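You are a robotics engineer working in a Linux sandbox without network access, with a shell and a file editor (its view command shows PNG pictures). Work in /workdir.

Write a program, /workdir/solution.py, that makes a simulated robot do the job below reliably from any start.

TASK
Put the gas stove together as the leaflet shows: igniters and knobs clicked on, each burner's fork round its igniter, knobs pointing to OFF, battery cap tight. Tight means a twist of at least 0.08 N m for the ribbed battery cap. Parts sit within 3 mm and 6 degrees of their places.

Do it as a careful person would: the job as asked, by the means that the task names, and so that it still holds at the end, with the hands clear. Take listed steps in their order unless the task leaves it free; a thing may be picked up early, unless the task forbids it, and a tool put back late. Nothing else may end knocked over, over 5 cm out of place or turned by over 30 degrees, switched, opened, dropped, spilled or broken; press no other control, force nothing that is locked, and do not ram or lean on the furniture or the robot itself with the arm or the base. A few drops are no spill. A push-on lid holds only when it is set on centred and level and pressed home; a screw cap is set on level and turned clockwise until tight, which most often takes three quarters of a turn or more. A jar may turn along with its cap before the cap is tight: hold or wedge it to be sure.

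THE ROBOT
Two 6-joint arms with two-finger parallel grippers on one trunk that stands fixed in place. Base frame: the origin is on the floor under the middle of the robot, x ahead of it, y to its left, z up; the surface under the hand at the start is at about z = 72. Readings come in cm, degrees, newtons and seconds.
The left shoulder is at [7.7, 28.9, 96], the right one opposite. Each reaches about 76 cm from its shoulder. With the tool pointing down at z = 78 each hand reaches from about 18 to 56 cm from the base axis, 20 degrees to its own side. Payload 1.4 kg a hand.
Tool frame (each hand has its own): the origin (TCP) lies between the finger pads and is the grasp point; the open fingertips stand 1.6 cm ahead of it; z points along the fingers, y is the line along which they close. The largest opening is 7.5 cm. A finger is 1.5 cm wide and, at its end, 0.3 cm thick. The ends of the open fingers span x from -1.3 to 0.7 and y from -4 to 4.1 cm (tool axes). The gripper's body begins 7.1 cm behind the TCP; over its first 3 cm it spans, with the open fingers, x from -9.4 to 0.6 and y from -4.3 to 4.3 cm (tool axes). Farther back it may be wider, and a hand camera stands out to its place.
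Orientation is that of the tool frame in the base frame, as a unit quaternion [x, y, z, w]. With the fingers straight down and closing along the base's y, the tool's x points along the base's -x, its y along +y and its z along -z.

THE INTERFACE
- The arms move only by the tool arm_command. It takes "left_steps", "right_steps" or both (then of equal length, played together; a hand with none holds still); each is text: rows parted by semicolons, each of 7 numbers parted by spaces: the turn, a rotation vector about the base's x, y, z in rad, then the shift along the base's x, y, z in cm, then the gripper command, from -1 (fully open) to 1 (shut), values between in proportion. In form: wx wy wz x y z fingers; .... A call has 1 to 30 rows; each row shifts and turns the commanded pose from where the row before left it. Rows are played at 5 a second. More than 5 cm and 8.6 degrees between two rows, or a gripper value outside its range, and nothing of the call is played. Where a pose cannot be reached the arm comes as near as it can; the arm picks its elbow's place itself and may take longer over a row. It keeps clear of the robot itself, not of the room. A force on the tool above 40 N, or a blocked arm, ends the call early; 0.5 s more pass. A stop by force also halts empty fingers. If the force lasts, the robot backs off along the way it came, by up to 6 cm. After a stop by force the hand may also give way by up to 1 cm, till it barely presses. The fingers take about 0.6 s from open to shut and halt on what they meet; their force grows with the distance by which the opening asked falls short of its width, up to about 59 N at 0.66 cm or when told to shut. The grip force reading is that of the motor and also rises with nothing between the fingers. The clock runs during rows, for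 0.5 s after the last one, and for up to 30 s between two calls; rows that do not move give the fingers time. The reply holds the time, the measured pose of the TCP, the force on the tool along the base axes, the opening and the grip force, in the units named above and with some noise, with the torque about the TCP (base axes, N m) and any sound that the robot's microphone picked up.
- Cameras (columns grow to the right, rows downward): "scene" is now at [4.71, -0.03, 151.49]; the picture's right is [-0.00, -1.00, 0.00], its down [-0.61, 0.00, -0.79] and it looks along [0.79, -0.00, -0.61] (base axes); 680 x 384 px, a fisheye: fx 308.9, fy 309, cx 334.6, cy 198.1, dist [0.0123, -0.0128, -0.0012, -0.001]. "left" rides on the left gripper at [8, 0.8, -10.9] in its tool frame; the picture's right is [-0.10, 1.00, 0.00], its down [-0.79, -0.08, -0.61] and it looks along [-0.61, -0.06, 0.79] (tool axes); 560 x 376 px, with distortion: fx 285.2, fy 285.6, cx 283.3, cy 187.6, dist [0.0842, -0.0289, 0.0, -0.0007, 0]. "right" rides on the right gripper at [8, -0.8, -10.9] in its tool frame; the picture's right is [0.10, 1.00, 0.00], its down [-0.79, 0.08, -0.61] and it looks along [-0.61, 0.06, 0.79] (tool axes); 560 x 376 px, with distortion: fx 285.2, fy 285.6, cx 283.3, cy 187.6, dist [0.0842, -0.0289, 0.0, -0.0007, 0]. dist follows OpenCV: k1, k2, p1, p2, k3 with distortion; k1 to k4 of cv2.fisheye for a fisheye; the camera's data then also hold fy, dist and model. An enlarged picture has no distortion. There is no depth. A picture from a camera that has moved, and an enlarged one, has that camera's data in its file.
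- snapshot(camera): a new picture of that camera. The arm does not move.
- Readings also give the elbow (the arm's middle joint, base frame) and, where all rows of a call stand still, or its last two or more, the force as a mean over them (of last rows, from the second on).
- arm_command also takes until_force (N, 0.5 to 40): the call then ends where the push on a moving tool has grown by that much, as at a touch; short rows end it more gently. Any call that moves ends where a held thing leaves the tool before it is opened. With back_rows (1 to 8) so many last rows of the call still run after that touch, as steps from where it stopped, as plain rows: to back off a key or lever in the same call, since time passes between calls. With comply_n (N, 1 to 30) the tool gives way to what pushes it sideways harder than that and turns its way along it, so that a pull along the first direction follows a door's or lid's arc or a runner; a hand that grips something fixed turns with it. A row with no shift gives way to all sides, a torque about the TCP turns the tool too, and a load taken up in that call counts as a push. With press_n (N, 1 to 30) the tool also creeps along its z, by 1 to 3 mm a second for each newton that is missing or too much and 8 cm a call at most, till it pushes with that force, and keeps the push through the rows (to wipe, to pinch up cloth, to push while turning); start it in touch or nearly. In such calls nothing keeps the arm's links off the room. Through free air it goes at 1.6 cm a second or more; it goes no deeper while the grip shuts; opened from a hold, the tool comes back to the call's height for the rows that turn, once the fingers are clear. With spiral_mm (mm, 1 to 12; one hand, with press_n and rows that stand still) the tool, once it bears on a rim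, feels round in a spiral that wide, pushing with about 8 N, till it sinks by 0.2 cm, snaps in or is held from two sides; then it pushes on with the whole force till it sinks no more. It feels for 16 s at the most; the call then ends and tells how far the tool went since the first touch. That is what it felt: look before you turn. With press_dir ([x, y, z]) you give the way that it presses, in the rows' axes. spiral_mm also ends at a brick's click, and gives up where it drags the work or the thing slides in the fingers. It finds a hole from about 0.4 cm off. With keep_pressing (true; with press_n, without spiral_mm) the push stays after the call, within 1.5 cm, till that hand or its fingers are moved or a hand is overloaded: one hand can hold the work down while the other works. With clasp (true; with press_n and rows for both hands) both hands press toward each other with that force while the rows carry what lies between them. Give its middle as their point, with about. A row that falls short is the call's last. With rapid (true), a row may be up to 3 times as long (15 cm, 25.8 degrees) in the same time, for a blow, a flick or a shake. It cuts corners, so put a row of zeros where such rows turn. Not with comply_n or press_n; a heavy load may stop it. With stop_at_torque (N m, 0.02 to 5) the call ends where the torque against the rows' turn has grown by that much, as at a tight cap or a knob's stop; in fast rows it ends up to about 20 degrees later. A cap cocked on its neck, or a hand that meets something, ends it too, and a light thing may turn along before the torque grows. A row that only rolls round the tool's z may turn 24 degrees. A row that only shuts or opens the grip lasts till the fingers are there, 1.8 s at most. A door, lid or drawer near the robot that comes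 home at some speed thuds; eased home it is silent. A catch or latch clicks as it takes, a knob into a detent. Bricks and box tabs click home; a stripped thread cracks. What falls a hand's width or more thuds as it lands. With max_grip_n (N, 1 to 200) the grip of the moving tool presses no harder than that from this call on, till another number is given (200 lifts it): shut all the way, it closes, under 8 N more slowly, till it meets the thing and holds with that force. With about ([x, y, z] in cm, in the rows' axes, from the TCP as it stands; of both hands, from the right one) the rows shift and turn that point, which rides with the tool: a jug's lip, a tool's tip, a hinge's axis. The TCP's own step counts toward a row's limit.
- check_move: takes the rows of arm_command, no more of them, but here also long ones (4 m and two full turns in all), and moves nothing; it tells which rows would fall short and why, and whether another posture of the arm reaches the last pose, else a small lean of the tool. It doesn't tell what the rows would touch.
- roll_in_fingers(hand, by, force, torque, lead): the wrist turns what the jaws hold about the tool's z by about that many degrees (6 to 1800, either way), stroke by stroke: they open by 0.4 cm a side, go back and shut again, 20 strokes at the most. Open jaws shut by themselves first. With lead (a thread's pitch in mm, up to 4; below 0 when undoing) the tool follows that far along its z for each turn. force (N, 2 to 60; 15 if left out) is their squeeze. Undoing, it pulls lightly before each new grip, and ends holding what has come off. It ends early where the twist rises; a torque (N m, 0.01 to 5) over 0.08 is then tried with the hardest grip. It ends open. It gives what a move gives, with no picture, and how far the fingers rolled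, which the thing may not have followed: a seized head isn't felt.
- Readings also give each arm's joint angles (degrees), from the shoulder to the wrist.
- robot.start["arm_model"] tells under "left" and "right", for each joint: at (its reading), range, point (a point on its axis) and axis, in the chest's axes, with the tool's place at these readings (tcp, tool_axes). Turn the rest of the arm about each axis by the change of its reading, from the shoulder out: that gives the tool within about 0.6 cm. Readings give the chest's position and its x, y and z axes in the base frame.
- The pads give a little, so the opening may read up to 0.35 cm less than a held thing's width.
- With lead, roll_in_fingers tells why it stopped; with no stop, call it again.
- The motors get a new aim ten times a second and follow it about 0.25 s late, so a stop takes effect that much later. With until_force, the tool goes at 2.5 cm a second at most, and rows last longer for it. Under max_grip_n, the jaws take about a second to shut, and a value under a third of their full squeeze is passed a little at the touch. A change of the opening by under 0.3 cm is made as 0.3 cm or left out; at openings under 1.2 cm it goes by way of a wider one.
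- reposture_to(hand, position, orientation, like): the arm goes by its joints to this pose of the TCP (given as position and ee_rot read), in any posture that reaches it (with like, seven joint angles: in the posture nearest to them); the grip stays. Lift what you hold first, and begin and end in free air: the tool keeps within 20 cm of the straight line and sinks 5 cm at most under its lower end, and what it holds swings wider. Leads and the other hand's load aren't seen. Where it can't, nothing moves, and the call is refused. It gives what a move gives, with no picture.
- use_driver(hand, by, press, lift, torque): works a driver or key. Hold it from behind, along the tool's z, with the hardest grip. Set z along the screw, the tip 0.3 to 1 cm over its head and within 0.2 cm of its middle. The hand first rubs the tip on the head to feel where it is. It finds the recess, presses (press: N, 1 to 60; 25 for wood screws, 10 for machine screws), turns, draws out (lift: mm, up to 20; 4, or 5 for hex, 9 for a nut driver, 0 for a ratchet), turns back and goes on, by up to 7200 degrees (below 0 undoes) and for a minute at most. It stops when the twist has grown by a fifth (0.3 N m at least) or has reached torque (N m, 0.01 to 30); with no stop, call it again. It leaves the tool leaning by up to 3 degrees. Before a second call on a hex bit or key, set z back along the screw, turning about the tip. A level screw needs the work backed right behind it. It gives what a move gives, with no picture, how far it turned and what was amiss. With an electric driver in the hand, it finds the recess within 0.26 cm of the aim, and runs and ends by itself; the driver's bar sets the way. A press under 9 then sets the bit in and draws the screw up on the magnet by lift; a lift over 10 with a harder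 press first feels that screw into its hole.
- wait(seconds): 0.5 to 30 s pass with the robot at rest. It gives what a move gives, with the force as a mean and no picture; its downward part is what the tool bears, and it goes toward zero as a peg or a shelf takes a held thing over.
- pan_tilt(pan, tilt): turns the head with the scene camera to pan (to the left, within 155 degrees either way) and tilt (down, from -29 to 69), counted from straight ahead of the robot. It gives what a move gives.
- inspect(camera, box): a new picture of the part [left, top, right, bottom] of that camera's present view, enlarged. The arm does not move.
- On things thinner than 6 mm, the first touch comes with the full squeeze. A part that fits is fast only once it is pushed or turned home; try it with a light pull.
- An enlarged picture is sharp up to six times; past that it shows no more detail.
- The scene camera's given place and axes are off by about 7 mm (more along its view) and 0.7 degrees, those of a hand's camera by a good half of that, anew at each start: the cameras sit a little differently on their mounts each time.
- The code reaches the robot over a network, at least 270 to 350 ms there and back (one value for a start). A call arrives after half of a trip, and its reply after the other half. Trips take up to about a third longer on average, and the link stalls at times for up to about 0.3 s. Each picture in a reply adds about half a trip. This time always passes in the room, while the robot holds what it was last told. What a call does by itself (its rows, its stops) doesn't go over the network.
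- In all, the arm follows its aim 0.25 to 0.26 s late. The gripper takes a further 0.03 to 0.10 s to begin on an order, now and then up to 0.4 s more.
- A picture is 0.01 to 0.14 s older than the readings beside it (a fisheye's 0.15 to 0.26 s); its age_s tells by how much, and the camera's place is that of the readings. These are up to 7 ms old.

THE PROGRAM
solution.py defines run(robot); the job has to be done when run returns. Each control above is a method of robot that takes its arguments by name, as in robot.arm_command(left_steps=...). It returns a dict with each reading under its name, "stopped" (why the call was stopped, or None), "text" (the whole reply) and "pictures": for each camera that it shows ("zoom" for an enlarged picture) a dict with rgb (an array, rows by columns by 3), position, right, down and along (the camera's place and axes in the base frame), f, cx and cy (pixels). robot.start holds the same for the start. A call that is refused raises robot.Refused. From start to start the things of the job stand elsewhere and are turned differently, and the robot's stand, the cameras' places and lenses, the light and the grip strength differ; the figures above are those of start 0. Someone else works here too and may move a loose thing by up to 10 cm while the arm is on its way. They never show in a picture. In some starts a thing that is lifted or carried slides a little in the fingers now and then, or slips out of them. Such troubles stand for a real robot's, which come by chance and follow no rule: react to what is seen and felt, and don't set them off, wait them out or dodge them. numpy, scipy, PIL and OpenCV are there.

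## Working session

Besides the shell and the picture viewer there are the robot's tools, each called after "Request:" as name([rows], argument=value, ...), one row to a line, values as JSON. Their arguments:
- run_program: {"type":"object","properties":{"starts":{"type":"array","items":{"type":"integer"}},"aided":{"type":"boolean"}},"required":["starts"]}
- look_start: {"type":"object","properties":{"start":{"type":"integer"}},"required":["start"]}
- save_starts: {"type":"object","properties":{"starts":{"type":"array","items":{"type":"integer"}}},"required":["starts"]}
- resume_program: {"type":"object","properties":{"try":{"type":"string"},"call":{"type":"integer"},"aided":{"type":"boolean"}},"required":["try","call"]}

Start 0 reads:
clock: 0.0
left_position: [31.28, 10.92, 96.42]
left_ee_rot: [0.008, 1.0, -0.009, 0.0]
left_wrist_force: [0.5, -0.7, 0.4]
left_wrist_torque: [-0.01, 0.03, -0.01]
left_width: 7.51
left_grasp_force: 0.1
left_joint angles: [32.5, 17.4, 0.0, 88.0, 74.1, 89.2, 31.5]
left_elbow: [14.39, 24.7, 121.18]
right_position: [30.47, -13.42, 100.01]
right_ee_rot: [-0.007, 1.0, -0.001, 0.0]
right_wrist_force: [-0.1, -1.2, 0.8]
right_wrist_torque: [0.02, 0.01, 0.01]
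right_width: 7.51
right_grasp_force: 0.1
right_joint angles: [30.0, 13.7, 0.0, 84.7, 81.7, 90.1, 29.2]
right_elbow: [13.11, -25.9, 121.71]
chest position: [-0.01, 0.0, 95.98]
chest axes: [[1.0, 0.0, 0.0], [0.0, 1.0, 0.0], [0.0, 0.0, 1.0]]
head pan, tilt: [-0.2, 37.6]
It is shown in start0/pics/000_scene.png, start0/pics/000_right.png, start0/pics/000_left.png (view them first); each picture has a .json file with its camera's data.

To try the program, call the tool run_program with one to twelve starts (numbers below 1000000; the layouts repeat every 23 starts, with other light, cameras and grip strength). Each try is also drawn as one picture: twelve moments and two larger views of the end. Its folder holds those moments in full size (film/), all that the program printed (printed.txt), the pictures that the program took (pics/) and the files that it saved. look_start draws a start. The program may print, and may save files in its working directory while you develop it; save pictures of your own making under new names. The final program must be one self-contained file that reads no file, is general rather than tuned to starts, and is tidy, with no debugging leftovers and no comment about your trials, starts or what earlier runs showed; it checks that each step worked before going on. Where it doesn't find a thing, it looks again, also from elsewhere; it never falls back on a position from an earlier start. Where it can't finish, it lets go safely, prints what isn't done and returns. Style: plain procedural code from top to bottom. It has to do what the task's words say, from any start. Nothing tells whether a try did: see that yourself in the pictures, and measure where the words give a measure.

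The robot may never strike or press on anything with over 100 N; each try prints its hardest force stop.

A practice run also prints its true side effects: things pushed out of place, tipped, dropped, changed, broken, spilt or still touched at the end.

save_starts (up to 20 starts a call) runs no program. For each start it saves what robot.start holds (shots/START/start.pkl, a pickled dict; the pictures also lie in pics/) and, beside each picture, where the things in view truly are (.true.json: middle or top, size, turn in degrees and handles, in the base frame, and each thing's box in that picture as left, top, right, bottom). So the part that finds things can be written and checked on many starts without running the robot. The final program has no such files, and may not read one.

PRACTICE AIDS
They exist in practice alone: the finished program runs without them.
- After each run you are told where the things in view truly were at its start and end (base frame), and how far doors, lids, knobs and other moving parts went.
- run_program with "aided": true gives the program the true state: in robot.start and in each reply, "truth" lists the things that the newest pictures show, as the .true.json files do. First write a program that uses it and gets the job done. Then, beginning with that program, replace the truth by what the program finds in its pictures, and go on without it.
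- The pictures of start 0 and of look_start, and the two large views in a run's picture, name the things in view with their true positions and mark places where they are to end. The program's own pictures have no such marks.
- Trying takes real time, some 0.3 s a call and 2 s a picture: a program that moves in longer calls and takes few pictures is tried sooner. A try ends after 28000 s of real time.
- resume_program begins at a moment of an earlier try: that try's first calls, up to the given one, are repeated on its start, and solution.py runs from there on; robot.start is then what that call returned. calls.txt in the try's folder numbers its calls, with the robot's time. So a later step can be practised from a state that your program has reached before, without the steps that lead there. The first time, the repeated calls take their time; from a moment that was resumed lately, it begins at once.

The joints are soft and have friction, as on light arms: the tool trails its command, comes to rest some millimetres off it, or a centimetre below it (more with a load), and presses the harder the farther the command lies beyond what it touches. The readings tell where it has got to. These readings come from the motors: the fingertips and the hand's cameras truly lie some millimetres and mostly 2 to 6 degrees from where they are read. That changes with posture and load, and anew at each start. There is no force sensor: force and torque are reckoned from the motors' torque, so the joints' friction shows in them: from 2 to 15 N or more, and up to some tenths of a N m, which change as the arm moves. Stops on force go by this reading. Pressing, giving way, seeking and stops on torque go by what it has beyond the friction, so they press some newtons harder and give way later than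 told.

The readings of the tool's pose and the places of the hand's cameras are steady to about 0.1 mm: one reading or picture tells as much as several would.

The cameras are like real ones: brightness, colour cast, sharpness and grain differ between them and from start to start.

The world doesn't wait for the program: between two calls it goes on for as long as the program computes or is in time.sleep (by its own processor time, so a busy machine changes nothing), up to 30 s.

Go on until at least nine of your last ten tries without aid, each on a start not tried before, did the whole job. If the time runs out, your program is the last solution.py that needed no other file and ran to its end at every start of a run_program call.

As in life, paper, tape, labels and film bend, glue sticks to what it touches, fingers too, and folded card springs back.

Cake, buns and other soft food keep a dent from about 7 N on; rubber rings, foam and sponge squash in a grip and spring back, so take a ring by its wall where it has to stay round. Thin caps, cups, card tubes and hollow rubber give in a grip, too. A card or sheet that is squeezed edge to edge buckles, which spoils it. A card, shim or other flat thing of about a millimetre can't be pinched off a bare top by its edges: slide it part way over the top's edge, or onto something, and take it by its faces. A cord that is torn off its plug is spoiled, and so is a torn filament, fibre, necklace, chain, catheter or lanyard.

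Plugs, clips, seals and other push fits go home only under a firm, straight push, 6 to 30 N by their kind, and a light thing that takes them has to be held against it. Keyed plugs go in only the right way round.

```bash
cd /workdir; ls -laR . | head -50; for f in start0/pics/*.json; do echo $f; cat $f; echo; done; python3 -V; nproc; free -g
```

```text
.:
total 16
drwxr-xr-x  4 agent agent 4096 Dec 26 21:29 .
drwxr-xr-x 22 root  root  4096 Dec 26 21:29 ..
drwxr-xr-x  2 agent agent 4096 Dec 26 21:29 pics
drwxr-xr-x  3 agent agent 4096 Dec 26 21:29 start0

./pics:
total 8
drwxr-xr-x 2 agent agent 4096 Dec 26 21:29 .
drwxr-xr-x 4 agent agent 4096 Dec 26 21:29 ..

./start0:
total 12
drwxr-xr-x 3 agent agent 4096 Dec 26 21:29 .
drwxr-xr-x 4 agent agent 4096 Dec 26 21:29 ..
drwxr-xr-x 2 agent agent 4096 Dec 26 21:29 pics

./start0/pics:
total 1000
drwxr-xr-x 2 agent agent   4096 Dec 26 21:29 .
drwxr-xr-x 3 agent agent   4096 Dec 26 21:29 ..
-rw-r--r-- 1 agent agent    274 Jan  1  1970 000_left.json
-rw-r--r-- 1 agent agent 325709 Jan  1  1970 000_left.png
-rw-r--r-- 1 agent agent    273 Jan  1  1970 000_right.json
-rw-r--r-- 1 agent agent 290392 Jan  1  1970 000_right.png
-rw-r--r-- 1 agent agent    269 Jan  1  1970 000_scene.json
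-rw-r--r-- 1 agent agent 381061 Jan  1  1970 000_scene.png
start0/pics/000_left.json
{"position": [23.28, 11.92, 107.36], "right": [0.1127, 0.9935, -0.0173], "down": [0.7856, -0.0784, 0.6138], "along": [0.6085, -0.0827, -0.7892], "f": 285.2, "cx": 283.3, "cy": 187.6, "fy": 285.6, "dist": [0.0842, -0.0289, 0.0, -0.0007, 0], "model": "radial", "age_s": 0.028}
start0/pics/000_right.json
{"position": [22.5, -14.33, 110.97], "right": [-0.1114, 0.9937, -0.0014], "down": [0.7857, 0.0889, 0.6122], "along": [0.6085, 0.0672, -0.7907], "f": 285.2, "cx": 283.3, "cy": 187.6, "fy": 285.6, "dist": [0.0842, -0.0289, 0.0, -0.0007, 0], "model": "radial", "age_s": 0.023}
start0/pics/000_scene.json
{"position": [4.71, -0.03, 151.49], "right": [-0.0033, -1.0, 0.0], "down": [-0.6097, 0.002, -0.7926], "along": [0.7926, -0.0026, -0.6097], "f": 308.9, "cx": 334.6, "cy": 198.1, "fy": 309.0, "dist": [0.0123, -0.0128, -0.0012, -0.001], "model": "fisheye", "age_s": 0.215}
Python 3.13.15
2
               total        used        free      shared  buff/cache   available
Mem:               3           0           3           0           0           3
Swap:              0           0           0
```

View /workdir/start0/pics/000_scene.png

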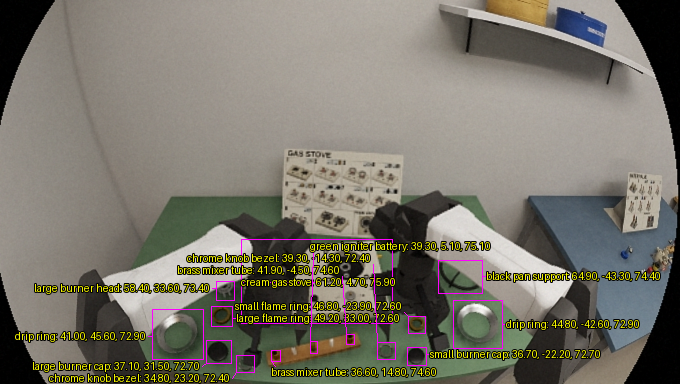

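View /workdir/start0/pics/000_right.png

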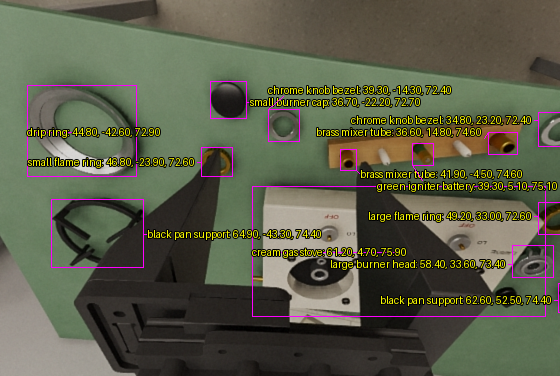

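View /workdir/start0/pics/000_left.png

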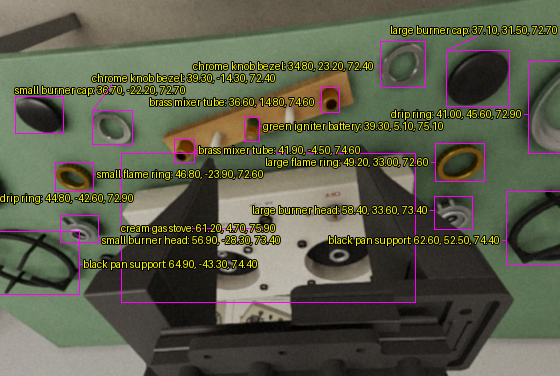

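Request:
save_starts(starts=[0,1,2,3,4,5,6,7,8,9,10,11,12,13,14,15,16,17,18,19])

```text
shots/0: start.pkl, pics/000_scene.true.json, pics/000_right.true.json, pics/000_left.true.json
shots/1: start.pkl, pics/000_scene.true.json, pics/000_right.true.json, pics/000_left.true.json
shots/2: start.pkl, pics/000_scene.true.json, pics/000_right.true.json, pics/000_left.true.json
shots/3: start.pkl, pics/000_scene.true.json, pics/000_right.true.json, pics/000_left.true.json
shots/4: start.pkl, pics/000_scene.true.json, pics/000_right.true.json, pics/000_left.true.json
shots/5: start.pkl, pics/000_scene.true.json, pics/000_right.true.json, pics/000_left.true.json
shots/6: start.pkl, pics/000_scene.true.json, pics/000_right.true.json, pics/000_left.true.json
shots/7: start.pkl, pics/000_scene.true.json, pics/000_right.true.json, pics/000_left.true.json
shots/8: start.pkl, pics/000_scene.true.json, pics/000_right.true.json, pics/000_left.true.json
shots/9: start.pkl, pics/000_scene.true.json, pics/000_right.true.json, pics/000_left.true.json
shots/10: start.pkl, pics/000_scene.true.json, pics/000_right.true.json, pics/000_left.true.json
shots/11: start.pkl, pics/000_scene.true.json, pics/000_right.true.json, pics/000_left.true.json
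shots/12: start.pkl, pics/000_scene.true.json, pics/000_right.true.json, pics/000_left.true.json
shots/13: start.pkl, pics/000_scene.true.json, pics/000_right.true.json, pics/000_left.true.json
shots/14: start.pkl, pics/000_scene.true.json, pics/000_right.true.json, pics/000_left.true.json
shots/15: start.pkl, pics/000_scene.true.json, pics/000_right.true.json, pics/000_left.true.json
shots/16: start.pkl, pics/000_scene.true.json, pics/000_right.true.json, pics/000_left.true.json
shots/17: start.pkl, pics/000_scene.true.json, pics/000_right.true.json, pics/000_left.true.json
shots/18: start.pkl, pics/000_scene.true.json, pics/000_right.true.json, pics/000_left.true.json
shots/19: start.pkl, pics/000_scene.true.json, pics/000_right.true.json, pics/000_left.true.json
```

Request:
look_start(start=1)

```text
clock: 0.0
left_position: [29.89, 14.71, 99.75]
left_ee_rot: [0.005, 1.0, -0.006, -0.003]
left_wrist_force: [-1.1, -0.5, -0.8]
left_wrist_torque: [-0.03, 0.0, -0.04]
left_width: 7.52
left_grasp_force: 0.0
left_joint angles: [28.1, 10.9, 0.0, 88.7, 80.4, 89.2, 27.4]
left_elbow: [12.19, 26.69, 121.89]
right_position: [30.29, -13.52, 98.81]
right_ee_rot: [-0.008, 1.0, 0.007, -0.001]
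right_wrist_force: [-0.6, 0.2, 0.0]
right_wrist_torque: [-0.02, 0.02, -0.01]
right_width: 7.52
right_grasp_force: 0.0
right_joint angles: [29.6, 12.7, 0.0, 88.6, 78.4, 89.2, 28.6]
right_elbow: [12.81, -26.1, 121.8]
chest position: [0.01, 0.01, 96.01]
chest axes: [[1.0, 0.0, 0.0], [0.0, 1.0, 0.0], [0.0, 0.0, 1.0]]
head pan, tilt: [-8.0, 55.2]
pictures: runs/002_start1/pics/000_scene.png, runs/002_start1/pics/000_right.png, runs/002_start1/pics/000_left.png
```

```bash
cd /workdir; ls -R shots/0 runs; cat shots/0/pics/000_scene.true.json; echo; python3 -c "
import pickle
d=pickle.load(open('shots/0/start.pkl','rb'))
for k,v in d.items():
    if k=='pictures':
        for kk,vv in v.items(): print(kk,{a:(b if a!='rgb' else b.shape) for a,b in vv.items()})
    else: print(k,repr(v))
"; pip list 2>/dev/null
```

```text
runs:
002_start1

runs/002_start1:
pics

runs/002_start1/pics:
000_left.json
000_left.png
000_right.json
000_right.png
000_scene.json
000_scene.png

shots/0:
pics
start.pkl

shots/0/pics:
000_left.json
000_left.png
000_left.true.json
000_right.json
000_right.png
000_right.true.json
000_scene.json
000_scene.png
000_scene.true.json
{"time_s": 0.0, "things": [{"name": "cream gas stove", "centre": [61.2, 4.7, 75.9], "size": [43.3, 26.0, 7.9], "yaw": -85.0, "tilt": 0, "foot_top_z": [72.0, 79.9], "box": [241, 239, 392, 323]}, {"name": "brass mixer tube", "centre": [36.6, 14.8, 74.6], "size": [1.8, 1.8, 4.0], "yaw": -75.0, "tilt": 0, "foot_top_z": [72.6, 76.6], "box": [271, 350, 280, 361]}, {"name": "drip ring", "centre": [41.0, 45.6, 72.9], "size": [13.6, 13.6, 1.8], "yaw": -88.0, "tilt": 0, "foot_top_z": [72.0, 73.8], "box": [152, 309, 203, 359]}, {"name": "large burner head", "centre": [58.4, 33.6, 73.4], "size": [5.8, 7.2, 2.8], "yaw": -64.0, "tilt": 0, "foot_top_z":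 [72.0, 74.8], "box": [216, 281, 234, 300]}, {"name": "large flame ring", "centre": [49.2, 33.0, 72.6], "size": [5.7, 5.7, 1.3], "yaw": -89.0, "tilt": 0, "foot_top_z": [72.0, 73.3], "box": [211, 306, 232, 326]}, {"name": "large burner cap", "centre": [37.1, 31.5, 72.7], "size": [5.9, 5.9, 1.5], "yaw": -92.0, "tilt": 0, "foot_top_z": [72.0, 73.5], "box": [206, 340, 231, 363]}, {"name": "black pan support", "centre": [62.6, 52.5, 74.4], "size": [16.6, 16.6, 4.9], "yaw": -97.0, "tilt": 0, "foot_top_z": [72.0, 76.9]}, {"name": "chrome knob bezel", "centre": [34.8, 23.2, 72.4], "size": [4.6, 4.6, 0.8], "yaw": -78.0, "tilt": 0, "foot_top_z": [72.0, 72.8], "box": [236, 355, 254, 372]}, {"name": "brass mixer tube", "centre": [41.9, -4.5, 74.6], "size": [1.8, 1.8, 4.0], "yaw": -75.0, "tilt": 0, "foot_top_z": [72.6, 76.6], "box": [346, 334, 354, 344]}, {"name": "drip ring", "centre": [44.8, -42.6, 72.9], "size": [13.6, 13.6, 1.8], "yaw": -107.0, "tilt": 0, "foot_top_z": [72.0, 73.8], "box": [453, 300, 502, 348]}, {"name": "small burner head", "centre": [56.9, -28.3, 73.4], "size": [4.6, 6.0, 2.8], "yaw": -82.0, "tilt": 0, "foot_top_z": [72.0, 74.8]}, {"name": "small flame ring", "centre": [46.8, -23.9, 72.6], "size": [4.5, 4.5, 1.3], "yaw": -99.0, "tilt": 0, "foot_top_z": [72.0, 73.3], "box": [408, 316, 425, 333]}, {"name": "small burner cap", "centre": [36.7, -22.2, 72.7], "size": [4.7, 4.7, 1.5], "yaw": -84.0, "tilt": 0, "foot_top_z": [72.0, 73.5], "box": [407, 347, 426, 365]}, {"name": "black pan support", "centre": [64.9, -43.3, 74.4], "size": [16.6, 16.6, 4.9], "yaw": -92.0, "tilt": 0, "foot_top_z": [72.0, 76.9], "box": [438, 260, 482, 293]}, {"name": "chrome knob bezel", "centre": [39.3, -14.3, 72.4], "size": [4.6, 4.6, 0.8], "yaw": -102.0, "tilt": 0, "foot_top_z": [72.0, 72.8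], "box": [377, 342, 395, 359]}, {"name": "green igniter battery", "centre": [39.3, 5.1, 75.1], "size": [1.4, 1.4, 5.0], "yaw": -75.0, "tilt": 0, "foot_top_z": [72.6, 77.6], "box": [310, 341, 317, 353]}]}
stopped None
text 'clock: 0.0\nleft_position: [31.28, 10.92, 96.42]\nleft_ee_rot: [0.008, 1.0, -0.009, 0.0]\nleft_wrist_force: [0.5, -0.7, 0.4]\nleft_wrist_torque: [-0.01, 0.03, -0.01]\nleft_width: 7.51\nleft_grasp_force: 0.1\nleft_joint angles: [32.5, 17.4, 0.0, 88.0, 74.1, 89.2, 31.5]\nleft_elbow: [14.39, 24.7, 121.18]\nright_position: [30.47, -13.42, 100.01]\nright_ee_rot: [-0.007, 1.0, -0.001, 0.0]\nright_wrist_force: [-0.1, -1.2, 0.8]\nright_wrist_torque: [0.02, 0.01, 0.01]\nright_width: 7.51\nright_grasp_force: 0.1\nright_joint angles: [30.0, 13.7, 0.0, 84.7, 81.7, 90.1, 29.2]\nright_elbow: [13.11, -25.9, 121.71]\nchest position: [-0.01, 0.0, 95.98]\nchest axes: [[1.0, 0.0, 0.0], [0.0, 1.0, 0.0], [0.0, 0.0, 1.0]]\nhead pan, tilt: [-0.2, 37.6]'
clock 0.0
left_position [31.28, 10.92, 96.42]
left_ee_rot [0.008, 1.0, -0.009, 0.0]
left_wrist_force [0.5, -0.7, 0.4]
left_wrist_torque [-0.01, 0.03, -0.01]
left_width 7.51
left_grasp_force 0.1
left_joint angles [32.5, 17.4, 0.0, 88.0, 74.1, 89.2, 31.5]
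left_elbow [14.39, 24.7, 121.18]
right_position [30.47, -13.42, 100.01]
right_ee_rot [-0.007, 1.0, -0.001, 0.0]
right_wrist_force [-0.1, -1.2, 0.8]
right_wrist_torque [0.02, 0.01, 0.01]
right_width 7.51
right_grasp_force 0.1
right_joint angles [30.0, 13.7, 0.0, 84.7, 81.7, 90.1, 29.2]
right_elbow [13.11, -25.9, 121.71]
chest position [-0.01, 0.0, 95.98]
chest axes [[1.0, 0.0, 0.0], [0.0, 1.0, 0.0], [0.0, 0.0, 1.0]]
head pan, tilt [-0.2, 37.6]
scene {'position': array([ 4.7100e+00, -3.0000e-02,  1.5149e+02]), 'right': array([-0.0033, -1.    ,  0.    ]), 'down': array([-0.6097,  0.002 , -0.7926]), 'along': array([ 0.7926, -0.0026, -0.6097]), 'f': 308.9, 'cx': 334.6, 'cy': 198.1, 'fy': 309.0, 'dist': array([ 0.0123, -0.0128, -0.0012, -0.001 ]), 'model': 'fisheye', 'age_s': 0.215, 'rgb': (384, 680, 3)}
right {'position': array([ 22.5 , -14.33, 110.97]), 'right': array([-0.1114,  0.9937, -0.0014]), 'down': array([0.7857, 0.0889, 0.6122]), 'along': array([ 0.6085,  0.0672, -0.7907]), 'f': 285.2, 'cx': 283.3, 'cy': 187.6, 'fy': 285.6, 'dist': array([ 0.0842, -0.0289,  0.    , -0.0007,  0.    ]), 'model': 'radial', 'age_s': 0.023, 'rgb': (376, 560, 3)}
left {'position': array([ 23.28,  11.92, 107.36]), 'right': array([ 0.1127,  0.9935, -0.0173]), 'down': array([ 0.7856, -0.0784,  0.6138]), 'along': array([ 0.6085, -0.0827, -0.7892]), 'f': 285.2, 'cx': 283.3, 'cy': 187.6, 'fy': 285.6, 'dist': array([ 0.0842, -0.0289,  0.    , -0.0007,  0.    ]), 'model': 'radial', 'age_s': 0.028, 'rgb': (376, 560, 3)}
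arm_model {'left': {'at': [32.46, 17.41, 0.0, 87.99, 74.06, 89.16, 31.55], 'range': [[-148.0, 173.0], [-88.0, 118.0], [0.0, 0.0], [2.0, 175.0], [-88.0, 88.0], [2.0, 178.0], [-118.0, 118.0]], 'point': [[6.0, 30.0, -4.09], [7.69, 28.92, 0.0], [7.69, 28.92, 0.0], [14.35, 24.69, 25.19], [35.63, 11.15, 24.47], [39.02, 9.0, 17.11], [35.69, 11.06, 13.54]], 'axis': [[0.0, 0.0, -1.0], [0.5366, 0.8438, 0.0], [0.0, 0.0, 0.0], [0.5366, 0.8438, 0.0], [0.5366, 0.8438, 0.0], [0.8438, -0.5366, 0.0095], [-0.0002, 0.0174, 0.9998]], 'slides': [False, False, False, False, False, False, False], 'tcp': [31.29, 10.9, 0.44], 'tool_axes': [[-0.9999, 0.0159, -0.0005], [0.0159, 0.9997, -0.0174], [0.0002, -0.0174, -0.9998]]}, 'right': {'at': [29.96, 13.67, 0.0, 84.67, 81.7, 90.06, 29.2], 'range': [[-148.0, 173.0], [-88.0, 118.0], [0.0, 0.0], [2.0, 175.0], [-88.0, 88.0], [2.0, 178.0], [-118.0, 118.0]], 'point': [[6.0, -30.0, -4.09], [7.73, -29.0, 0.0], [7.73, -29.0, 0.0], [13.14, -25.88, 25.65], [34.89, -13.34, 28.03], [38.31, -11.37, 20.63], [34.89, -13.35, 17.1]], 'axis': [[0.0, 0.0, 1.0], [-0.4995, 0.8663, 0.0], [0.0, 0.0, 0.0], [-0.4995, 0.8663, 0.0], [-0.4995, 0.8663, 0.0], [-0.8663, -0.4995, 0.0007], [0.0, -0.0013, -1.0]], 'slides': [False, False, False, False, False, False, False], 'tcp': [30.49, -13.43, 4.0], 'tool_axes': [[-0.9999, -0.0134, 0.0001], [-0.0134, 0.9999, -0.0013], [0.0, -0.0013, -1.0]]}}
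```

View /workdir/runs/002_start1/pics/000_scene.png

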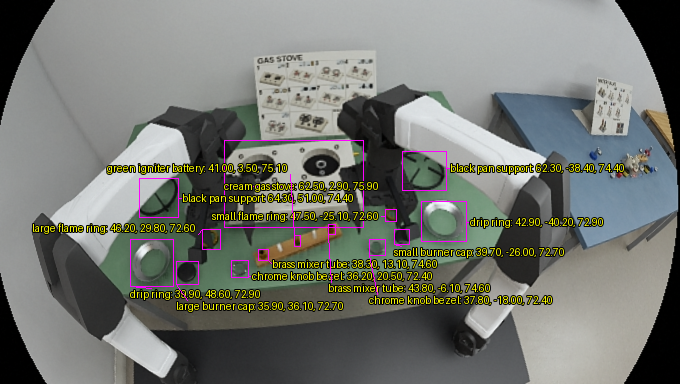

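```bash
cd /workdir; python3 -c "
import json,glob
for s in range(20):
    seen={}
    for c in ['scene','left','right']:
        for t in json.load(open(f'shots/{s}/pics/000_{c}.true.json'))['things']:
            seen[(t['name'],tuple(t['centre']))]=t
    print('--',s,len(seen))
    if s<4:
      for k,t in sorted(seen.items()): print('  ',t['name'],t['centre'],t['size'],t['yaw'],t['foot_top_z'],{a:b for a,b in t.items() if a not in('name','centre','size','yaw','foot_top_z','box','tilt')})
    else:
      print([ (t['name'],t['centre'],t['size'],t['yaw']) for t in seen.values() if 'stove' in t['name'] or 'large burner head' in t['name']])
"; python3 -c "
import numpy, scipy, cv2, PIL; print(numpy.__version__, scipy.__version__, cv2.__version__, PIL.__version__)
import pkgutil; print([m.name for m in pkgutil.iter_modules() if 'site-packages' in str(m.module_finder)])"; which gcc g++ cc
```

```text
-- 0 16
   black pan support [62.6, 52.5, 74.4] [16.6, 16.6, 4.9] -97.0 [72.0, 76.9] {}
   black pan support [64.9, -43.3, 74.4] [16.6, 16.6, 4.9] -92.0 [72.0, 76.9] {}
   brass mixer tube [36.6, 14.8, 74.6] [1.8, 1.8, 4.0] -75.0 [72.6, 76.6] {}
   brass mixer tube [41.9, -4.5, 74.6] [1.8, 1.8, 4.0] -75.0 [72.6, 76.6] {}
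   chrome knob bezel [34.8, 23.2, 72.4] [4.6, 4.6, 0.8] -78.0 [72.0, 72.8] {}
   chrome knob bezel [39.3, -14.3, 72.4] [4.6, 4.6, 0.8] -102.0 [72.0, 72.8] {}
   cream gas stove [61.2, 4.7, 75.9] [43.3, 26.0, 7.9] -85.0 [72.0, 79.9] {}
   drip ring [41.0, 45.6, 72.9] [13.6, 13.6, 1.8] -88.0 [72.0, 73.8] {}
   drip ring [44.8, -42.6, 72.9] [13.6, 13.6, 1.8] -107.0 [72.0, 73.8] {}
   green igniter battery [39.3, 5.1, 75.1] [1.4, 1.4, 5.0] -75.0 [72.6, 77.6] {}
   large burner cap [37.1, 31.5, 72.7] [5.9, 5.9, 1.5] -92.0 [72.0, 73.5] {}
   large burner head [58.4, 33.6, 73.4] [5.8, 7.2, 2.8] -64.0 [72.0, 74.8] {}
   large flame ring [49.2, 33.0, 72.6] [5.7, 5.7, 1.3] -89.0 [72.0, 73.3] {}
   small burner cap [36.7, -22.2, 72.7] [4.7, 4.7, 1.5] -84.0 [72.0, 73.5] {}
   small burner head [56.9, -28.3, 73.4] [4.6, 6.0, 2.8] -82.0 [72.0, 74.8] {}
   small flame ring [46.8, -23.9, 72.6] [4.5, 4.5, 1.3] -99.0 [72.0, 73.3] {}
-- 1 16
   black pan support [62.3, -38.4, 74.4] [16.6, 16.6, 4.9] -88.0 [72.0, 76.9] {}
   black pan support [64.3, 51.0, 74.4] [16.6, 16.6, 4.9] -96.0 [72.0, 76.9] {}
   brass mixer tube [38.3, 13.1, 74.6] [1.8, 1.8, 4.0] -74.0 [72.6, 76.6] {}
   brass mixer tube [43.8, -6.1, 74.6] [1.8, 1.8, 4.0] -74.0 [72.6, 76.6] {}
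   chrome knob bezel [36.2, 20.5, 72.4] [4.6, 4.6, 0.8] -107.0 [72.0, 72.8] {}
   chrome knob bezel [37.8, -18.0, 72.4] [4.6, 4.6, 0.8] -95.0 [72.0, 72.8] {}
   cream gas stove [62.5, 2.9, 75.9] [43.3, 26.0, 7.9] -91.0 [72.0, 79.9] {}
   drip ring [39.9, 48.6, 72.9] [13.6, 13.6, 1.8] -92.0 [72.0, 73.8] {}
   drip ring [42.9, -40.2, 72.9] [13.6, 13.6, 1.8] -106.0 [72.0, 73.8] {}
   green igniter battery [41.0, 3.5, 75.1] [1.4, 1.4, 5.0] -74.0 [72.6, 77.6] {}
   large burner cap [35.9, 36.1, 72.7] [5.9, 5.9, 1.5] -111.0 [72.0, 73.5] {}
   large burner head [55.8, 35.7, 73.4] [5.8, 7.2, 2.8] -80.0 [72.0, 74.8] {}
   large flame ring [46.2, 29.8, 72.6] [5.7, 5.7, 1.3] -105.0 [72.0, 73.3] {}
   small burner cap [39.7, -26.0, 72.7] [4.7, 4.7, 1.5] -121.0 [72.0, 73.5] {}
   small burner head [55.9, -24.2, 73.4] [4.6, 6.0, 2.8] -113.0 [72.0, 74.8] {}
   small flame ring [47.5, -25.1, 72.6] [4.5, 4.5, 1.3] -119.0 [72.0, 73.3] {}
-- 2 16
   black pan support [55.1, -26.2, 74.4] [16.6, 16.6, 4.9] -87.0 [72.0, 76.9] {}
   black pan support [63.5, 66.0, 74.4] [16.6, 16.6, 4.9] -53.0 [72.0, 76.9] {}
   brass mixer tube [33.9, 10.3, 74.6] [1.8, 1.8, 4.0] -96.0 [72.6, 76.6] {}
   brass mixer tube [35.9, 30.2, 74.6] [1.8, 1.8, 4.0] -96.0 [72.6, 76.6] {}
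   chrome knob bezel [31.4, 42.4, 72.4] [4.6, 4.6, 0.8] -98.0 [72.0, 72.8] {}
   chrome knob bezel [35.4, -0.9, 72.4] [4.6, 4.6, 0.8] -91.0 [72.0, 72.8] {}
   cream gas stove [56.4, 20.7, 75.9] [43.3, 26.0, 7.9] -85.0 [72.0, 79.9] {}
   drip ring [36.8, -27.1, 72.9] [13.6, 13.6, 1.8] -92.0 [72.0, 73.8] {}
   drip ring [37.8, 66.5, 72.9] [13.6, 13.6, 1.8] -108.0 [72.0, 73.8] {}
   green igniter battery [34.9, 20.2, 75.1] [1.4, 1.4, 5.0] -96.0 [72.6, 77.6] {}
   large burner cap [34.3, 51.6, 72.7] [5.9, 5.9, 1.5] -83.0 [72.0, 73.5] {}
   large burner head [54.3, 49.0, 73.4] [5.8, 7.2, 2.8] -90.0 [72.0, 74.8] {}
   large flame ring [43.1, 52.5, 72.6] [5.7, 5.7, 1.3] -105.0 [72.0, 73.3] {}
   small burner cap [32.1, -11.7, 72.7] [4.7, 4.7, 1.5] -77.0 [72.0, 73.5] {}
   small burner head [55.5, -10.5, 73.4] [4.6, 6.0, 2.8] -82.0 [72.0, 74.8] {}
   small flame ring [46.5, -12.3, 72.6] [4.5, 4.5, 1.3] -78.0 [72.0, 73.3] {}
-- 3 16
   black pan support [61.3, -42.4, 74.4] [16.6, 16.6, 4.9] -98.0 [72.0, 76.9] {}
   black pan support [61.6, 52.4, 74.4] [16.6, 16.6, 4.9] -75.0 [72.0, 76.9] {}
   brass mixer tube [36.6, -5.8, 74.6] [1.8, 1.8, 4.0] -98.0 [72.6, 76.6] {}
   brass mixer tube [39.4, 14.0, 74.6] [1.8, 1.8, 4.0] -98.0 [72.6, 76.6] {}
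   chrome knob bezel [35.1, -14.7, 72.4] [4.6, 4.6, 0.8] -85.0 [72.0, 72.8] {}
   chrome knob bezel [38.3, 22.9, 72.4] [4.6, 4.6, 0.8] -62.0 [72.0, 72.8] {}
   cream gas stove [57.3, 2.6, 75.9] [43.3, 26.0, 7.9] -92.0 [72.0, 79.9] {}
   drip ring [41.2, 48.8, 72.9] [13.6, 13.6, 1.8] -94.0 [72.0, 73.8] {}
   drip ring [41.9, -38.8, 72.9] [13.6, 13.6, 1.8] -74.0 [72.0, 73.8] {}
   green igniter battery [38.0, 4.1, 75.1] [1.4, 1.4, 5.0] -98.0 [72.6, 77.6] {}
   large burner cap [39.5, 36.2, 72.7] [5.9, 5.9, 1.5] -93.0 [72.0, 73.5] {}
   large flame ring [48.9, 31.5, 72.6] [5.7, 5.7, 1.3] -107.0 [72.0, 73.3] {}
   small burner cap [35.4, -22.1, 72.7] [4.7, 4.7, 1.5] -87.0 [72.0, 73.5] {}
   small burner head [60.2, -28.1, 73.4] [4.6, 6.0, 2.8] -90.0 [72.0, 74.8] {}
   small flame ring [47.7, -24.4, 72.6] [4.5, 4.5, 1.3] -86.0 [72.0, 73.3] {}
   white igniter [38.7, 9.1, 75.4] [1.0, 1.0, 4.8] -98.0 [73.0, 77.8] {}
-- 4 16
[('cream gas stove', [62.4, 6.0, 75.9], [43.3, 26.0, 7.9], -92.0), ('large burner head', [60.3, 36.3, 73.4], [5.8, 7.2, 2.8], -93.0)]
-- 5 16
[('cream gas stove', [61.5, 2.7, 75.9], [43.3, 26.0, 7.9], -90.0), ('large burner head', [60.4, 30.1, 73.4], [5.8, 7.2, 2.8], -110.0)]
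-- 6 16
[('cream gas stove', [61.1, 4.7, 75.9], [43.3, 26.0, 7.9], -95.0), ('large burner head', [57.7, 31.9, 73.4], [5.8, 7.2, 2.8], -89.0)]
-- 7 16
[('cream gas stove', [58.7, 2.0, 75.9], [43.3, 26.0, 7.9], -92.0), ('large burner head', [60.5, 33.4, 73.4], [5.8, 7.2, 2.8], -98.0)]
-- 8 16
[('cream gas stove', [58.6, 6.0, 75.9], [43.3, 26.0, 7.9], -85.0), ('large burner head', [58.2, 35.0, 73.4], [5.8, 7.2, 2.8], -79.0)]
-- 9 16
[('cream gas stove', [61.2, 6.1, 75.9], [43.3, 26.0, 7.9], -83.0), ('large burner head', [60.1, 36.7, 73.4], [5.8, 7.2, 2.8], -77.0)]
-- 10 16
[('cream gas stove', [41.3, 38.2, 75.9], [43.3, 26.0, 7.9], -94.0), ('large burner head', [43.9, 70.5, 73.4], [5.8, 7.2, 2.8], -92.0)]
-- 11 16
[('cream gas stove', [59.9, 4.4, 75.9], [43.3, 26.0, 7.9], -82.0), ('large burner head', [57.0, 34.7, 73.4], [5.8, 7.2, 2.8], -89.0)]
-- 12 16
[('cream gas stove', [62.9, 6.0, 75.9], [43.3, 26.0, 7.9], -97.0)]
-- 13 16
[('cream gas stove', [62.5, 6.3, 75.9], [43.3, 26.0, 7.9], -91.0), ('large burner head', [56.5, 33.7, 73.4], [5.8, 7.2, 2.8], -78.0)]
-- 14 16
[('cream gas stove', [60.1, 5.0, 75.9], [43.3, 26.0, 7.9], -99.0), ('large burner head', [57.4, 34.1, 73.4], [5.8, 7.2, 2.8], -89.0)]
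-- 15 16
[('cream gas stove', [58.7, 5.1, 75.9], [43.3, 26.0, 7.9], -90.0), ('large burner head', [59.8, 31.6, 73.4], [5.8, 7.2, 2.8], -84.0)]
-- 16 16
[('cream gas stove', [60.9, 5.6, 75.9], [43.3, 26.0, 7.9], -100.0), ('large burner head', [56.7, 37.2, 73.4], [5.8, 7.2, 2.8], -90.0)]
-- 17 16
[('cream gas stove', [58.2, 7.0, 75.9], [43.3, 26.0, 7.9], -86.0), ('large burner head', [59.3, 34.6, 73.4], [5.8, 7.2, 2.8], -86.0)]
-- 18 16
[('cream gas stove', [57.2, 3.3, 75.9], [43.3, 26.0, 7.9], -91.0), ('large burner head', [61.0, 34.9, 73.4], [5.8, 7.2, 2.8], -90.0)]
-- 19 16
[('cream gas stove', [62.8, 6.0, 75.9], [43.3, 26.0, 7.9], -87.0)]
2.3.5 1.16.1 4.12.0 12.3.0
['OpenGL', 'PIL', 'absl', 'etils', 'fsspec', 'glfw', 'importlib_resources', 'mujoco', 'numpy', 'scipy', 'typing_extensions', 'zipp']which: no gcc in (/usr/local/sbin:/usr/local/bin:/usr/sbin:/usr/bin:/sbin:/bin)
which: no g++ in (/usr/local/sbin:/usr/local/bin:/usr/sbin:/usr/bin:/sbin:/bin)
which: no cc in (/usr/local/sbin:/usr/local/bin:/usr/sbin:/usr/bin:/sbin:/bin)
```

```bash
cd /workdir; cat > solution.py <<'E'
import numpy as np
def run(robot):
    print(robot.start['text'])
    print([m for m in dir(robot) if not m.startswith('_')])
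    r=robot.arm_command(left_steps=';'.join(['0 0 0 -1 3.5 1.2 -1']*8), right_steps=';'.join(['0 0 0 -1 -3.5 1.2 -1']*8))
    print(r['text']); print(r.keys(), r['pictures'].keys())
    r=robot.pan_tilt(pan=0,tilt=45)
    print(r['text']); print(r['pictures'].keys())
    r=robot.snapshot(camera='scene')
    print(r['text'])
    for box in ([270,90,410,200],[270,100,340,150],[330,100,400,150],[270,140,340,190],[330,140,400,190],[230,180,420,320]):
        r=robot.inspect(camera='scene',box=box)
        z=r['pictures']['zoom']
        print(r['text'],{k:(v if k!='rgb' else v.shape) for k,v in z.items()})
E
```

```text
(no output)
```

Request:
run_program(starts=[0], aided=true)

```text
start 0: the program ran to its end; ended at 6 s after 9 calls; force stops 0; side effects: none; picture: runs/003_start0/film.png
truly, at the start (base frame, cm): cream gas stove middle [61.2, 4.7, 75.9], turned -85.0 degrees; brass mixer tube middle [36.6, 14.8, 74.6], turned -75.0 degrees; drip ring middle [41.0, 45.6, 72.9], turned -88.0 degrees; large burner head middle [58.4, 33.6, 73.4], turned -64.0 degrees; large flame ring middle [49.2, 33.0, 72.6], turned -89.0 degrees; large burner cap middle [37.1, 31.5, 72.7], turned -92.0 degrees; black pan support middle [62.6, 52.5, 74.4], turned -97.0 degrees; chrome knob bezel middle [34.8, 23.2, 72.4], turned -78.0 degrees; brass mixer tube middle [41.9, -4.5, 74.6], turned -75.0 degrees; drip ring middle [44.8, -42.6, 72.9], turned -107.0 degrees; small burner head middle [56.9, -28.3, 73.4], turned -82.0 degrees; small flame ring middle [46.8, -23.9, 72.6], turned -99.0 degrees; small burner cap middle [36.7, -22.2, 72.7], turned -84.0 degrees; black pan support middle [64.9, -43.3, 74.4], turned -92.0 degrees; chrome knob bezel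 middle [39.3, -14.3, 72.4], turned -102.0 degrees; green igniter battery middle [39.3, 5.1, 75.1], turned -75.0 degrees
truly, at the end (base frame, cm): cream gas stove middle [61.2, 4.7, 75.9], turned -85.0 degrees; brass mixer tube middle [36.6, 14.8, 74.6], turned -75.0 degrees; drip ring middle [41.0, 45.6, 72.9], turned -88.0 degrees; large burner head middle [58.4, 33.6, 73.4], turned -64.0 degrees; large flame ring middle [49.2, 33.0, 72.6], turned -89.0 degrees; large burner cap middle [37.1, 31.5, 72.7], turned -92.0 degrees; black pan support middle [62.6, 52.5, 74.4], turned -97.0 degrees; chrome knob bezel middle [34.8, 23.2, 72.4], turned -78.0 degrees; brass mixer tube middle [41.9, -4.5, 74.6], turned -75.0 degrees; drip ring middle [44.8, -42.6, 72.9], turned -107.0 degrees; small burner head middle [56.9, -28.3, 73.4], turned -82.0 degrees; small flame ring middle [46.8, -23.9, 72.6], turned -99.0 degrees; small burner cap middle [36.7, -22.2, 72.7], turned -84.0 degrees; black pan support middle [64.9, -43.3, 74.4], turned -92.0 degrees; chrome knob bezel middle [39.3, -14.3, 72.4], turned -102.0 degrees; green igniter battery middle [39.3, 5.1, 75.1], turned -75.0 degrees
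les: [10.9, -1.1, 0.0, 98.3, 81.8, 89.5, 10.5]
left_elbow: [7.5, 29.69, 122.4]
right_position: [27.96, -23.93, 103.46]
right_ee_rot: [-0.003, 1.0, -0.002, 0.005]
right_wrist_force: [2.6, 1.7, 2.5]
right_wrist_torque: [0.03, -0.03, -0.03]
right_width: 7.51
right_grasp_force: 0.1
right_joint angles: [13.2, 0.2, 0.0, 91.8, 87.4, 90.3, 12.9]
right_elbow: [7.99, -29.51, 122.39]
chest position: [-0.01, 0.0, 95.98]
chest axes: [[1.0, 0.0, 0.0], [0.0, 1.0, 0.0], [0.0, 0.0, 1.0]]
head pan, tilt: [0.1, 45.0]
dict_keys([])
taken
4.58 times; it has an f, cx and cy of its own {'position': array([4.1200e+00, 1.0000e-02, 1.5033e+02]), 'right': array([ 0.001, -1.   ,  0.   ]), 'down': array([-7.067e-01, -7.000e-04, -7.075e-01]), 'along': array([ 7.075e-01,  7.000e-04, -7.067e-01]), 'f': 1414.5, 'cx': 312.7, 'cy': 598.3, 'age_s': 0.19, 'rgb': (680, 680, 3)}
8.21 times; it has an f, cx and cy of its own {'position': array([4.1200e+00, 1.0000e-02, 1.5033e+02]), 'right': array([ 0.001, -1.   ,  0.   ]), 'down': array([-7.067e-01, -7.000e-04, -7.075e-01]), 'along': array([ 7.075e-01,  7.000e-04, -7.067e-01]), 'f': 2536.7, 'cx': 595.4, 'cy': 961.5, 'age_s': 0.216, 'rgb': (680, 680, 3)}
8.21 times; it has an f, cx and cy of its own {'position': array([4.1200e+00, 1.0000e-02, 1.5033e+02]), 'right': array([ 0.001, -1.   ,  0.   ]), 'down': array([-7.067e-01, -7.000e-04, -7.075e-01]), 'along': array([ 7.075e-01,  7.000e-04, -7.067e-01]), 'f': 2536.7, 'cx': 77.5, 'cy': 961.5, 'age_s': 0.195, 'rgb': (680, 680, 3)}
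8.21 times; it has an f, cx and cy of its own {'position': array([4.1200e+00, 1.0000e-02, 1.5033e+02]), 'right': array([ 0.001, -1.   ,  0.   ]), 'down': array([-7.067e-01, -7.000e-04, -7.075e-01]), 'along': array([ 7.075e-01,  7.000e-04, -7.067e-01]), 'f': 2536.7, 'cx': 589.2, 'cy': 618.1, 'age_s': 0.198, 'rgb': (680, 680, 3)}
8.21 times; it has an f, cx and cy of its own {'position': array([4.1200e+00, 1.0000e-02, 1.5033e+02]), 'right': array([ 0.001, -1.   ,  0.   ]), 'down': array([-7.067e-01, -7.000e-04, -7.075e-01]), 'along': array([ 7.075e-01,  7.000e-04, -7.067e-01]), 'f': 2536.7, 'cx': 83.7, 'cy': 618.1, 'age_s': 0.21, 'rgb': (680, 680, 3)}
3.28 times; it has an f, cx and cy of its own {'position': array([4.1200e+00, 1.0000e-02, 1.5033e+02]), 'right': array([ 0.001, -1.   ,  0.   ]), 'down': array([-7.067e-01, -7.000e-04, -7.075e-01]), 'along': array([ 7.075e-01,  7.000e-04, -7.067e-01]), 'f': 1013.3, 'cx': 376.5, 'cy': 151.3, 'age_s': 0.193, 'rgb': (680, 680, 3)}
```

```bash
cd /workdir; ls -R runs/003_start0; cat runs/003_start0/calls.txt; cat runs/003_start0/printed.txt | cut -c1-600 | head -90
```

```text
runs/003_start0:
calls.txt
film
film.png
pics
printed.txt
solution.py

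runs/003_start0/film:
00_0s.png
01_0s.png
02_0s.png
03_3s.png
04_3s.png
05_3s.png
06_3s.png
07_3s.png
08_3s.png
09_6s.png
10_6s.png
11_6s.png

runs/003_start0/pics:
000_left.json
000_left.png
000_right.json
000_right.png
000_scene.json
000_scene.png
003_scene.json
003_scene.png
004_zoom.json
004_zoom.png
005_zoom.json
005_zoom.png
006_zoom.json
006_zoom.png
007_zoom.json
007_zoom.png
008_zoom.json
008_zoom.png
009_zoom.json
009_zoom.png
1 1.5 s arm_command
2 2.9 s pan_tilt
3 3.2 s snapshot
4 3.7 s inspect
5 4.2 s inspect
6 4.7 s inspect
7 5.2 s inspect
8 5.7 s inspect
9 6.2 s inspect
clock: 0.0
left_position: [31.28, 10.92, 96.42]
left_ee_rot: [0.008, 1.0, -0.009, 0.0]
left_wrist_force: [0.5, -0.7, 0.4]
left_wrist_torque: [-0.01, 0.03, -0.01]
left_width: 7.51
left_grasp_force: 0.1
left_joint angles: [32.5, 17.4, 0.0, 88.0, 74.1, 89.2, 31.5]
left_elbow: [14.39, 24.7, 121.18]
right_position: [30.47, -13.42, 100.01]
right_ee_rot: [-0.007, 1.0, -0.001, 0.0]
right_wrist_force: [-0.1, -1.2, 0.8]
right_wrist_torque: [0.02, 0.01, 0.01]
right_width: 7.51
right_grasp_force: 0.1
right_joint angles: [30.0, 13.7, 0.0, 84.7, 81.7, 90.1, 29.2]
right_elbow: [13.11, -25.9, 121.71]
chest position: [-0.01, 0.0, 95.98]
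chest axes: [[1.0, 0.0, 0.0], [0.0, 1.0, 0.0], [0.0, 0.0, 1.0]]
head pan, tilt: [-0.2, 37.6]
['Refused', 'start']
clock: 1.5
left_position: [28.26, 24.57, 101.19]
left_ee_rot: [-0.01, 1.0, -0.007, 0.012]
left_wrist_force: [3.7, -0.7, 1.3]
left_wrist_torque: [-0.06, -0.09, 0.06]
left_width: 7.51
left_grasp_force: 0.1
left_joint angles: [11.0, -1.1, 0.0, 98.2, 81.3, 89.5, 12.1]
left_elbow: [7.5, 29.69, 122.4]
right_position: [27.97, -23.89, 103.47]
right_ee_rot: [0.0, 1.0, -0.001, 0.006]
right_wrist_force: [3.4, 2.1, 2.5]
right_wrist_torque: [-0.01, -0.03, -0.04]
right_width: 7.51
right_grasp_force: 0.1
right_joint angles: [13.2, 0.2, 0.0, 91.7, 87.4, 90.3, 13.3]
right_elbow: [8.09, -29.49, 122.39]
right hand out of reach, approached as far as the arm can: row 4 (row 4: joint 4 at its end (1 is at the shoulder); short by 3.6 cm and 0.0 degrees)
left joints allow a turn about the tool's z of: [140.0, -110.0]
right joints allow a turn about the tool's z of: [60.0, -90.0]
chest position: [-0.02, 0.0, 95.98]
chest axes: [[1.0, 0.0, 0.0], [0.0, 1.0, 0.0], [0.0, 0.0, 1.0]]
head pan, tilt: [-0.2, 37.6]
dict_keys(['stopped', 'text', 'clock', 'left_position', 'left_ee_rot', 'left_wrist_force', 'left_wrist_torque', 'left_width', 'left_grasp_force', 'left_joint angles', 'left_elbow', 'right_position', 'right_ee_rot', 'right_wrist_force', 'right_wrist_torque', 'right_width', 'right_grasp_force', 'right_joint angles', 'right_elbow', 'right hand out of reach, approached as far as the arm can', "left joints allow a turn about the tool's z of", "right joints allow a turn about the tool's z of", 'chest position', 'chest axes', 'head pan, tilt', 'truth', 'pictures']) dict_keys([])
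clock: 2.9
left_position: [28.07, 24.79, 101.2]
left_ee_rot: [0.003, 1.0, -0.006, 0.009]
left_wrist_force: [3.3, -1.5, 2.4]
left_wrist_torque: [0.04, -0.05, 0.07]
left_width: 7.51
left_grasp_force: 0.0
left_joint angles: [10.9, -1.1, 0.0, 98.3, 81.8, 89.5, 10.5]
left_elbow: [7.5, 29.69, 122.4]
right_position: [27.96, -23.93, 103.46]
right_ee_rot: [-0.003, 1.0, -0.002, 0.005]
right_wrist_force: [2.6, 1.7, 2.5]
right_wrist_torque: [0.03, -0.03, -0.03]
right_width: 7.51
right_grasp_force: 0.1
right_joint angles: [13.2, 0.2, 0.0, 91.8, 87.4, 90.3, 12.9]
right_elbow: [7.99, -29.51, 122.39]
chest position: [-0.01, 0.0, 95.98]
chest axes: [[1.0, 0.0, 0.0], [0.0, 1.0, 0.0], [0.0, 0.0, 1.0]]
head pan, tilt: [0.1, 45.0]
dict_keys([])
taken
4.58 times; it has an f, cx and cy of its own {'position': array([4.1200e+00, 1.0000e-02, 1.5033e+02]), 'right': array([ 0.001, -1.   ,  0.   ]), 'down': array([-7.067e-01, -7.000e-04, -7.075e-01]), 'along': array([ 7.075e-01,  7.000e-04, -7.067e-01]), 'f': 1414.5, 'cx': 312.7, 'cy': 598.3, 'age_s': 0.19, 'rgb': (680, 680, 3)}
8.21 times; it has an f, cx and cy of its own {'position': array([4.1200e+00, 1.0000e-02, 1.5033e+02]), 'right': array([ 0.001, -1.   ,  0.   ]), 'down': array([-7.067e-01, -7.000e-04, -7.075e-01]), 'along': array([ 7.075e-01,  7.000e-04, -7.067e-01]), 'f': 2536.7, 'cx': 595.4, 'cy': 961.5, 'age_s': 0.216, 'rgb': (680, 680, 3)}
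8.21 times; it has an f, cx and cy of its own {'position': array([4.1200e+00, 1.0000e-02, 1.5033e+02]), 'right': array([ 0.001, -1.   ,  0.   ]), 'down': array([-7.067e-01, -7.000e-04, -7.075e-01]), 'along': array([ 7.075e-01,  7.000e-04, -7.067e-01]), 'f': 2536.7, 'cx': 77.5, 'cy': 961.5, 'age_s': 0.195, 'rgb': (680, 680, 3)}
8.21 times; it has an f, cx and cy of its own {'position': array([4.1200e+00, 1.0000e-02, 1.5033e+02]), 'right': array([ 0.001, -1.   ,  0.   ]), 'down': array([-7.067e-01, -7.000e-04, -7.075e-01]), 'along': array([ 7.075e-01,  7.000e-04, -7.067e-01]), 'f': 2536.7, 'cx': 589.2, 'cy': 618.1, 'age_s': 0.198, 'rgb': (680, 680, 3)}
8.21 times; it has an f, cx and cy of its own {'position': array([4.1200e+00, 1.0000e-02, 1.5033e+02]), 'right': array([ 0.001, -1.   ,  0.   ]), 'down': array([-7.067e-01, -7.000e-04, -7.075e-01]), 'along': array([ 7.075e-01,  7.000e-04, -7.067e-01]), 'f': 2536.7, 'cx': 83.7, 'cy': 618.1, 'age_s': 0.21, 'rgb': (680, 680, 3)}
3.28 times; it has an f, cx and cy of its own {'position': array([4.1200e+00, 1.0000e-02, 1.5033e+02]), 'right': array([ 0.001, -1.   ,  0.   ]), 'down': array([-7.067e-01, -7.000e-04, -7.075e-01]), 'along': array([ 7.075e-01,  7.000e-04, -7.067e-01]), 'f': 1013.3, 'cx': 376.5, 'cy': 151.3, 'age_s': 0.193, 'rgb': (680, 680, 3)}
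```

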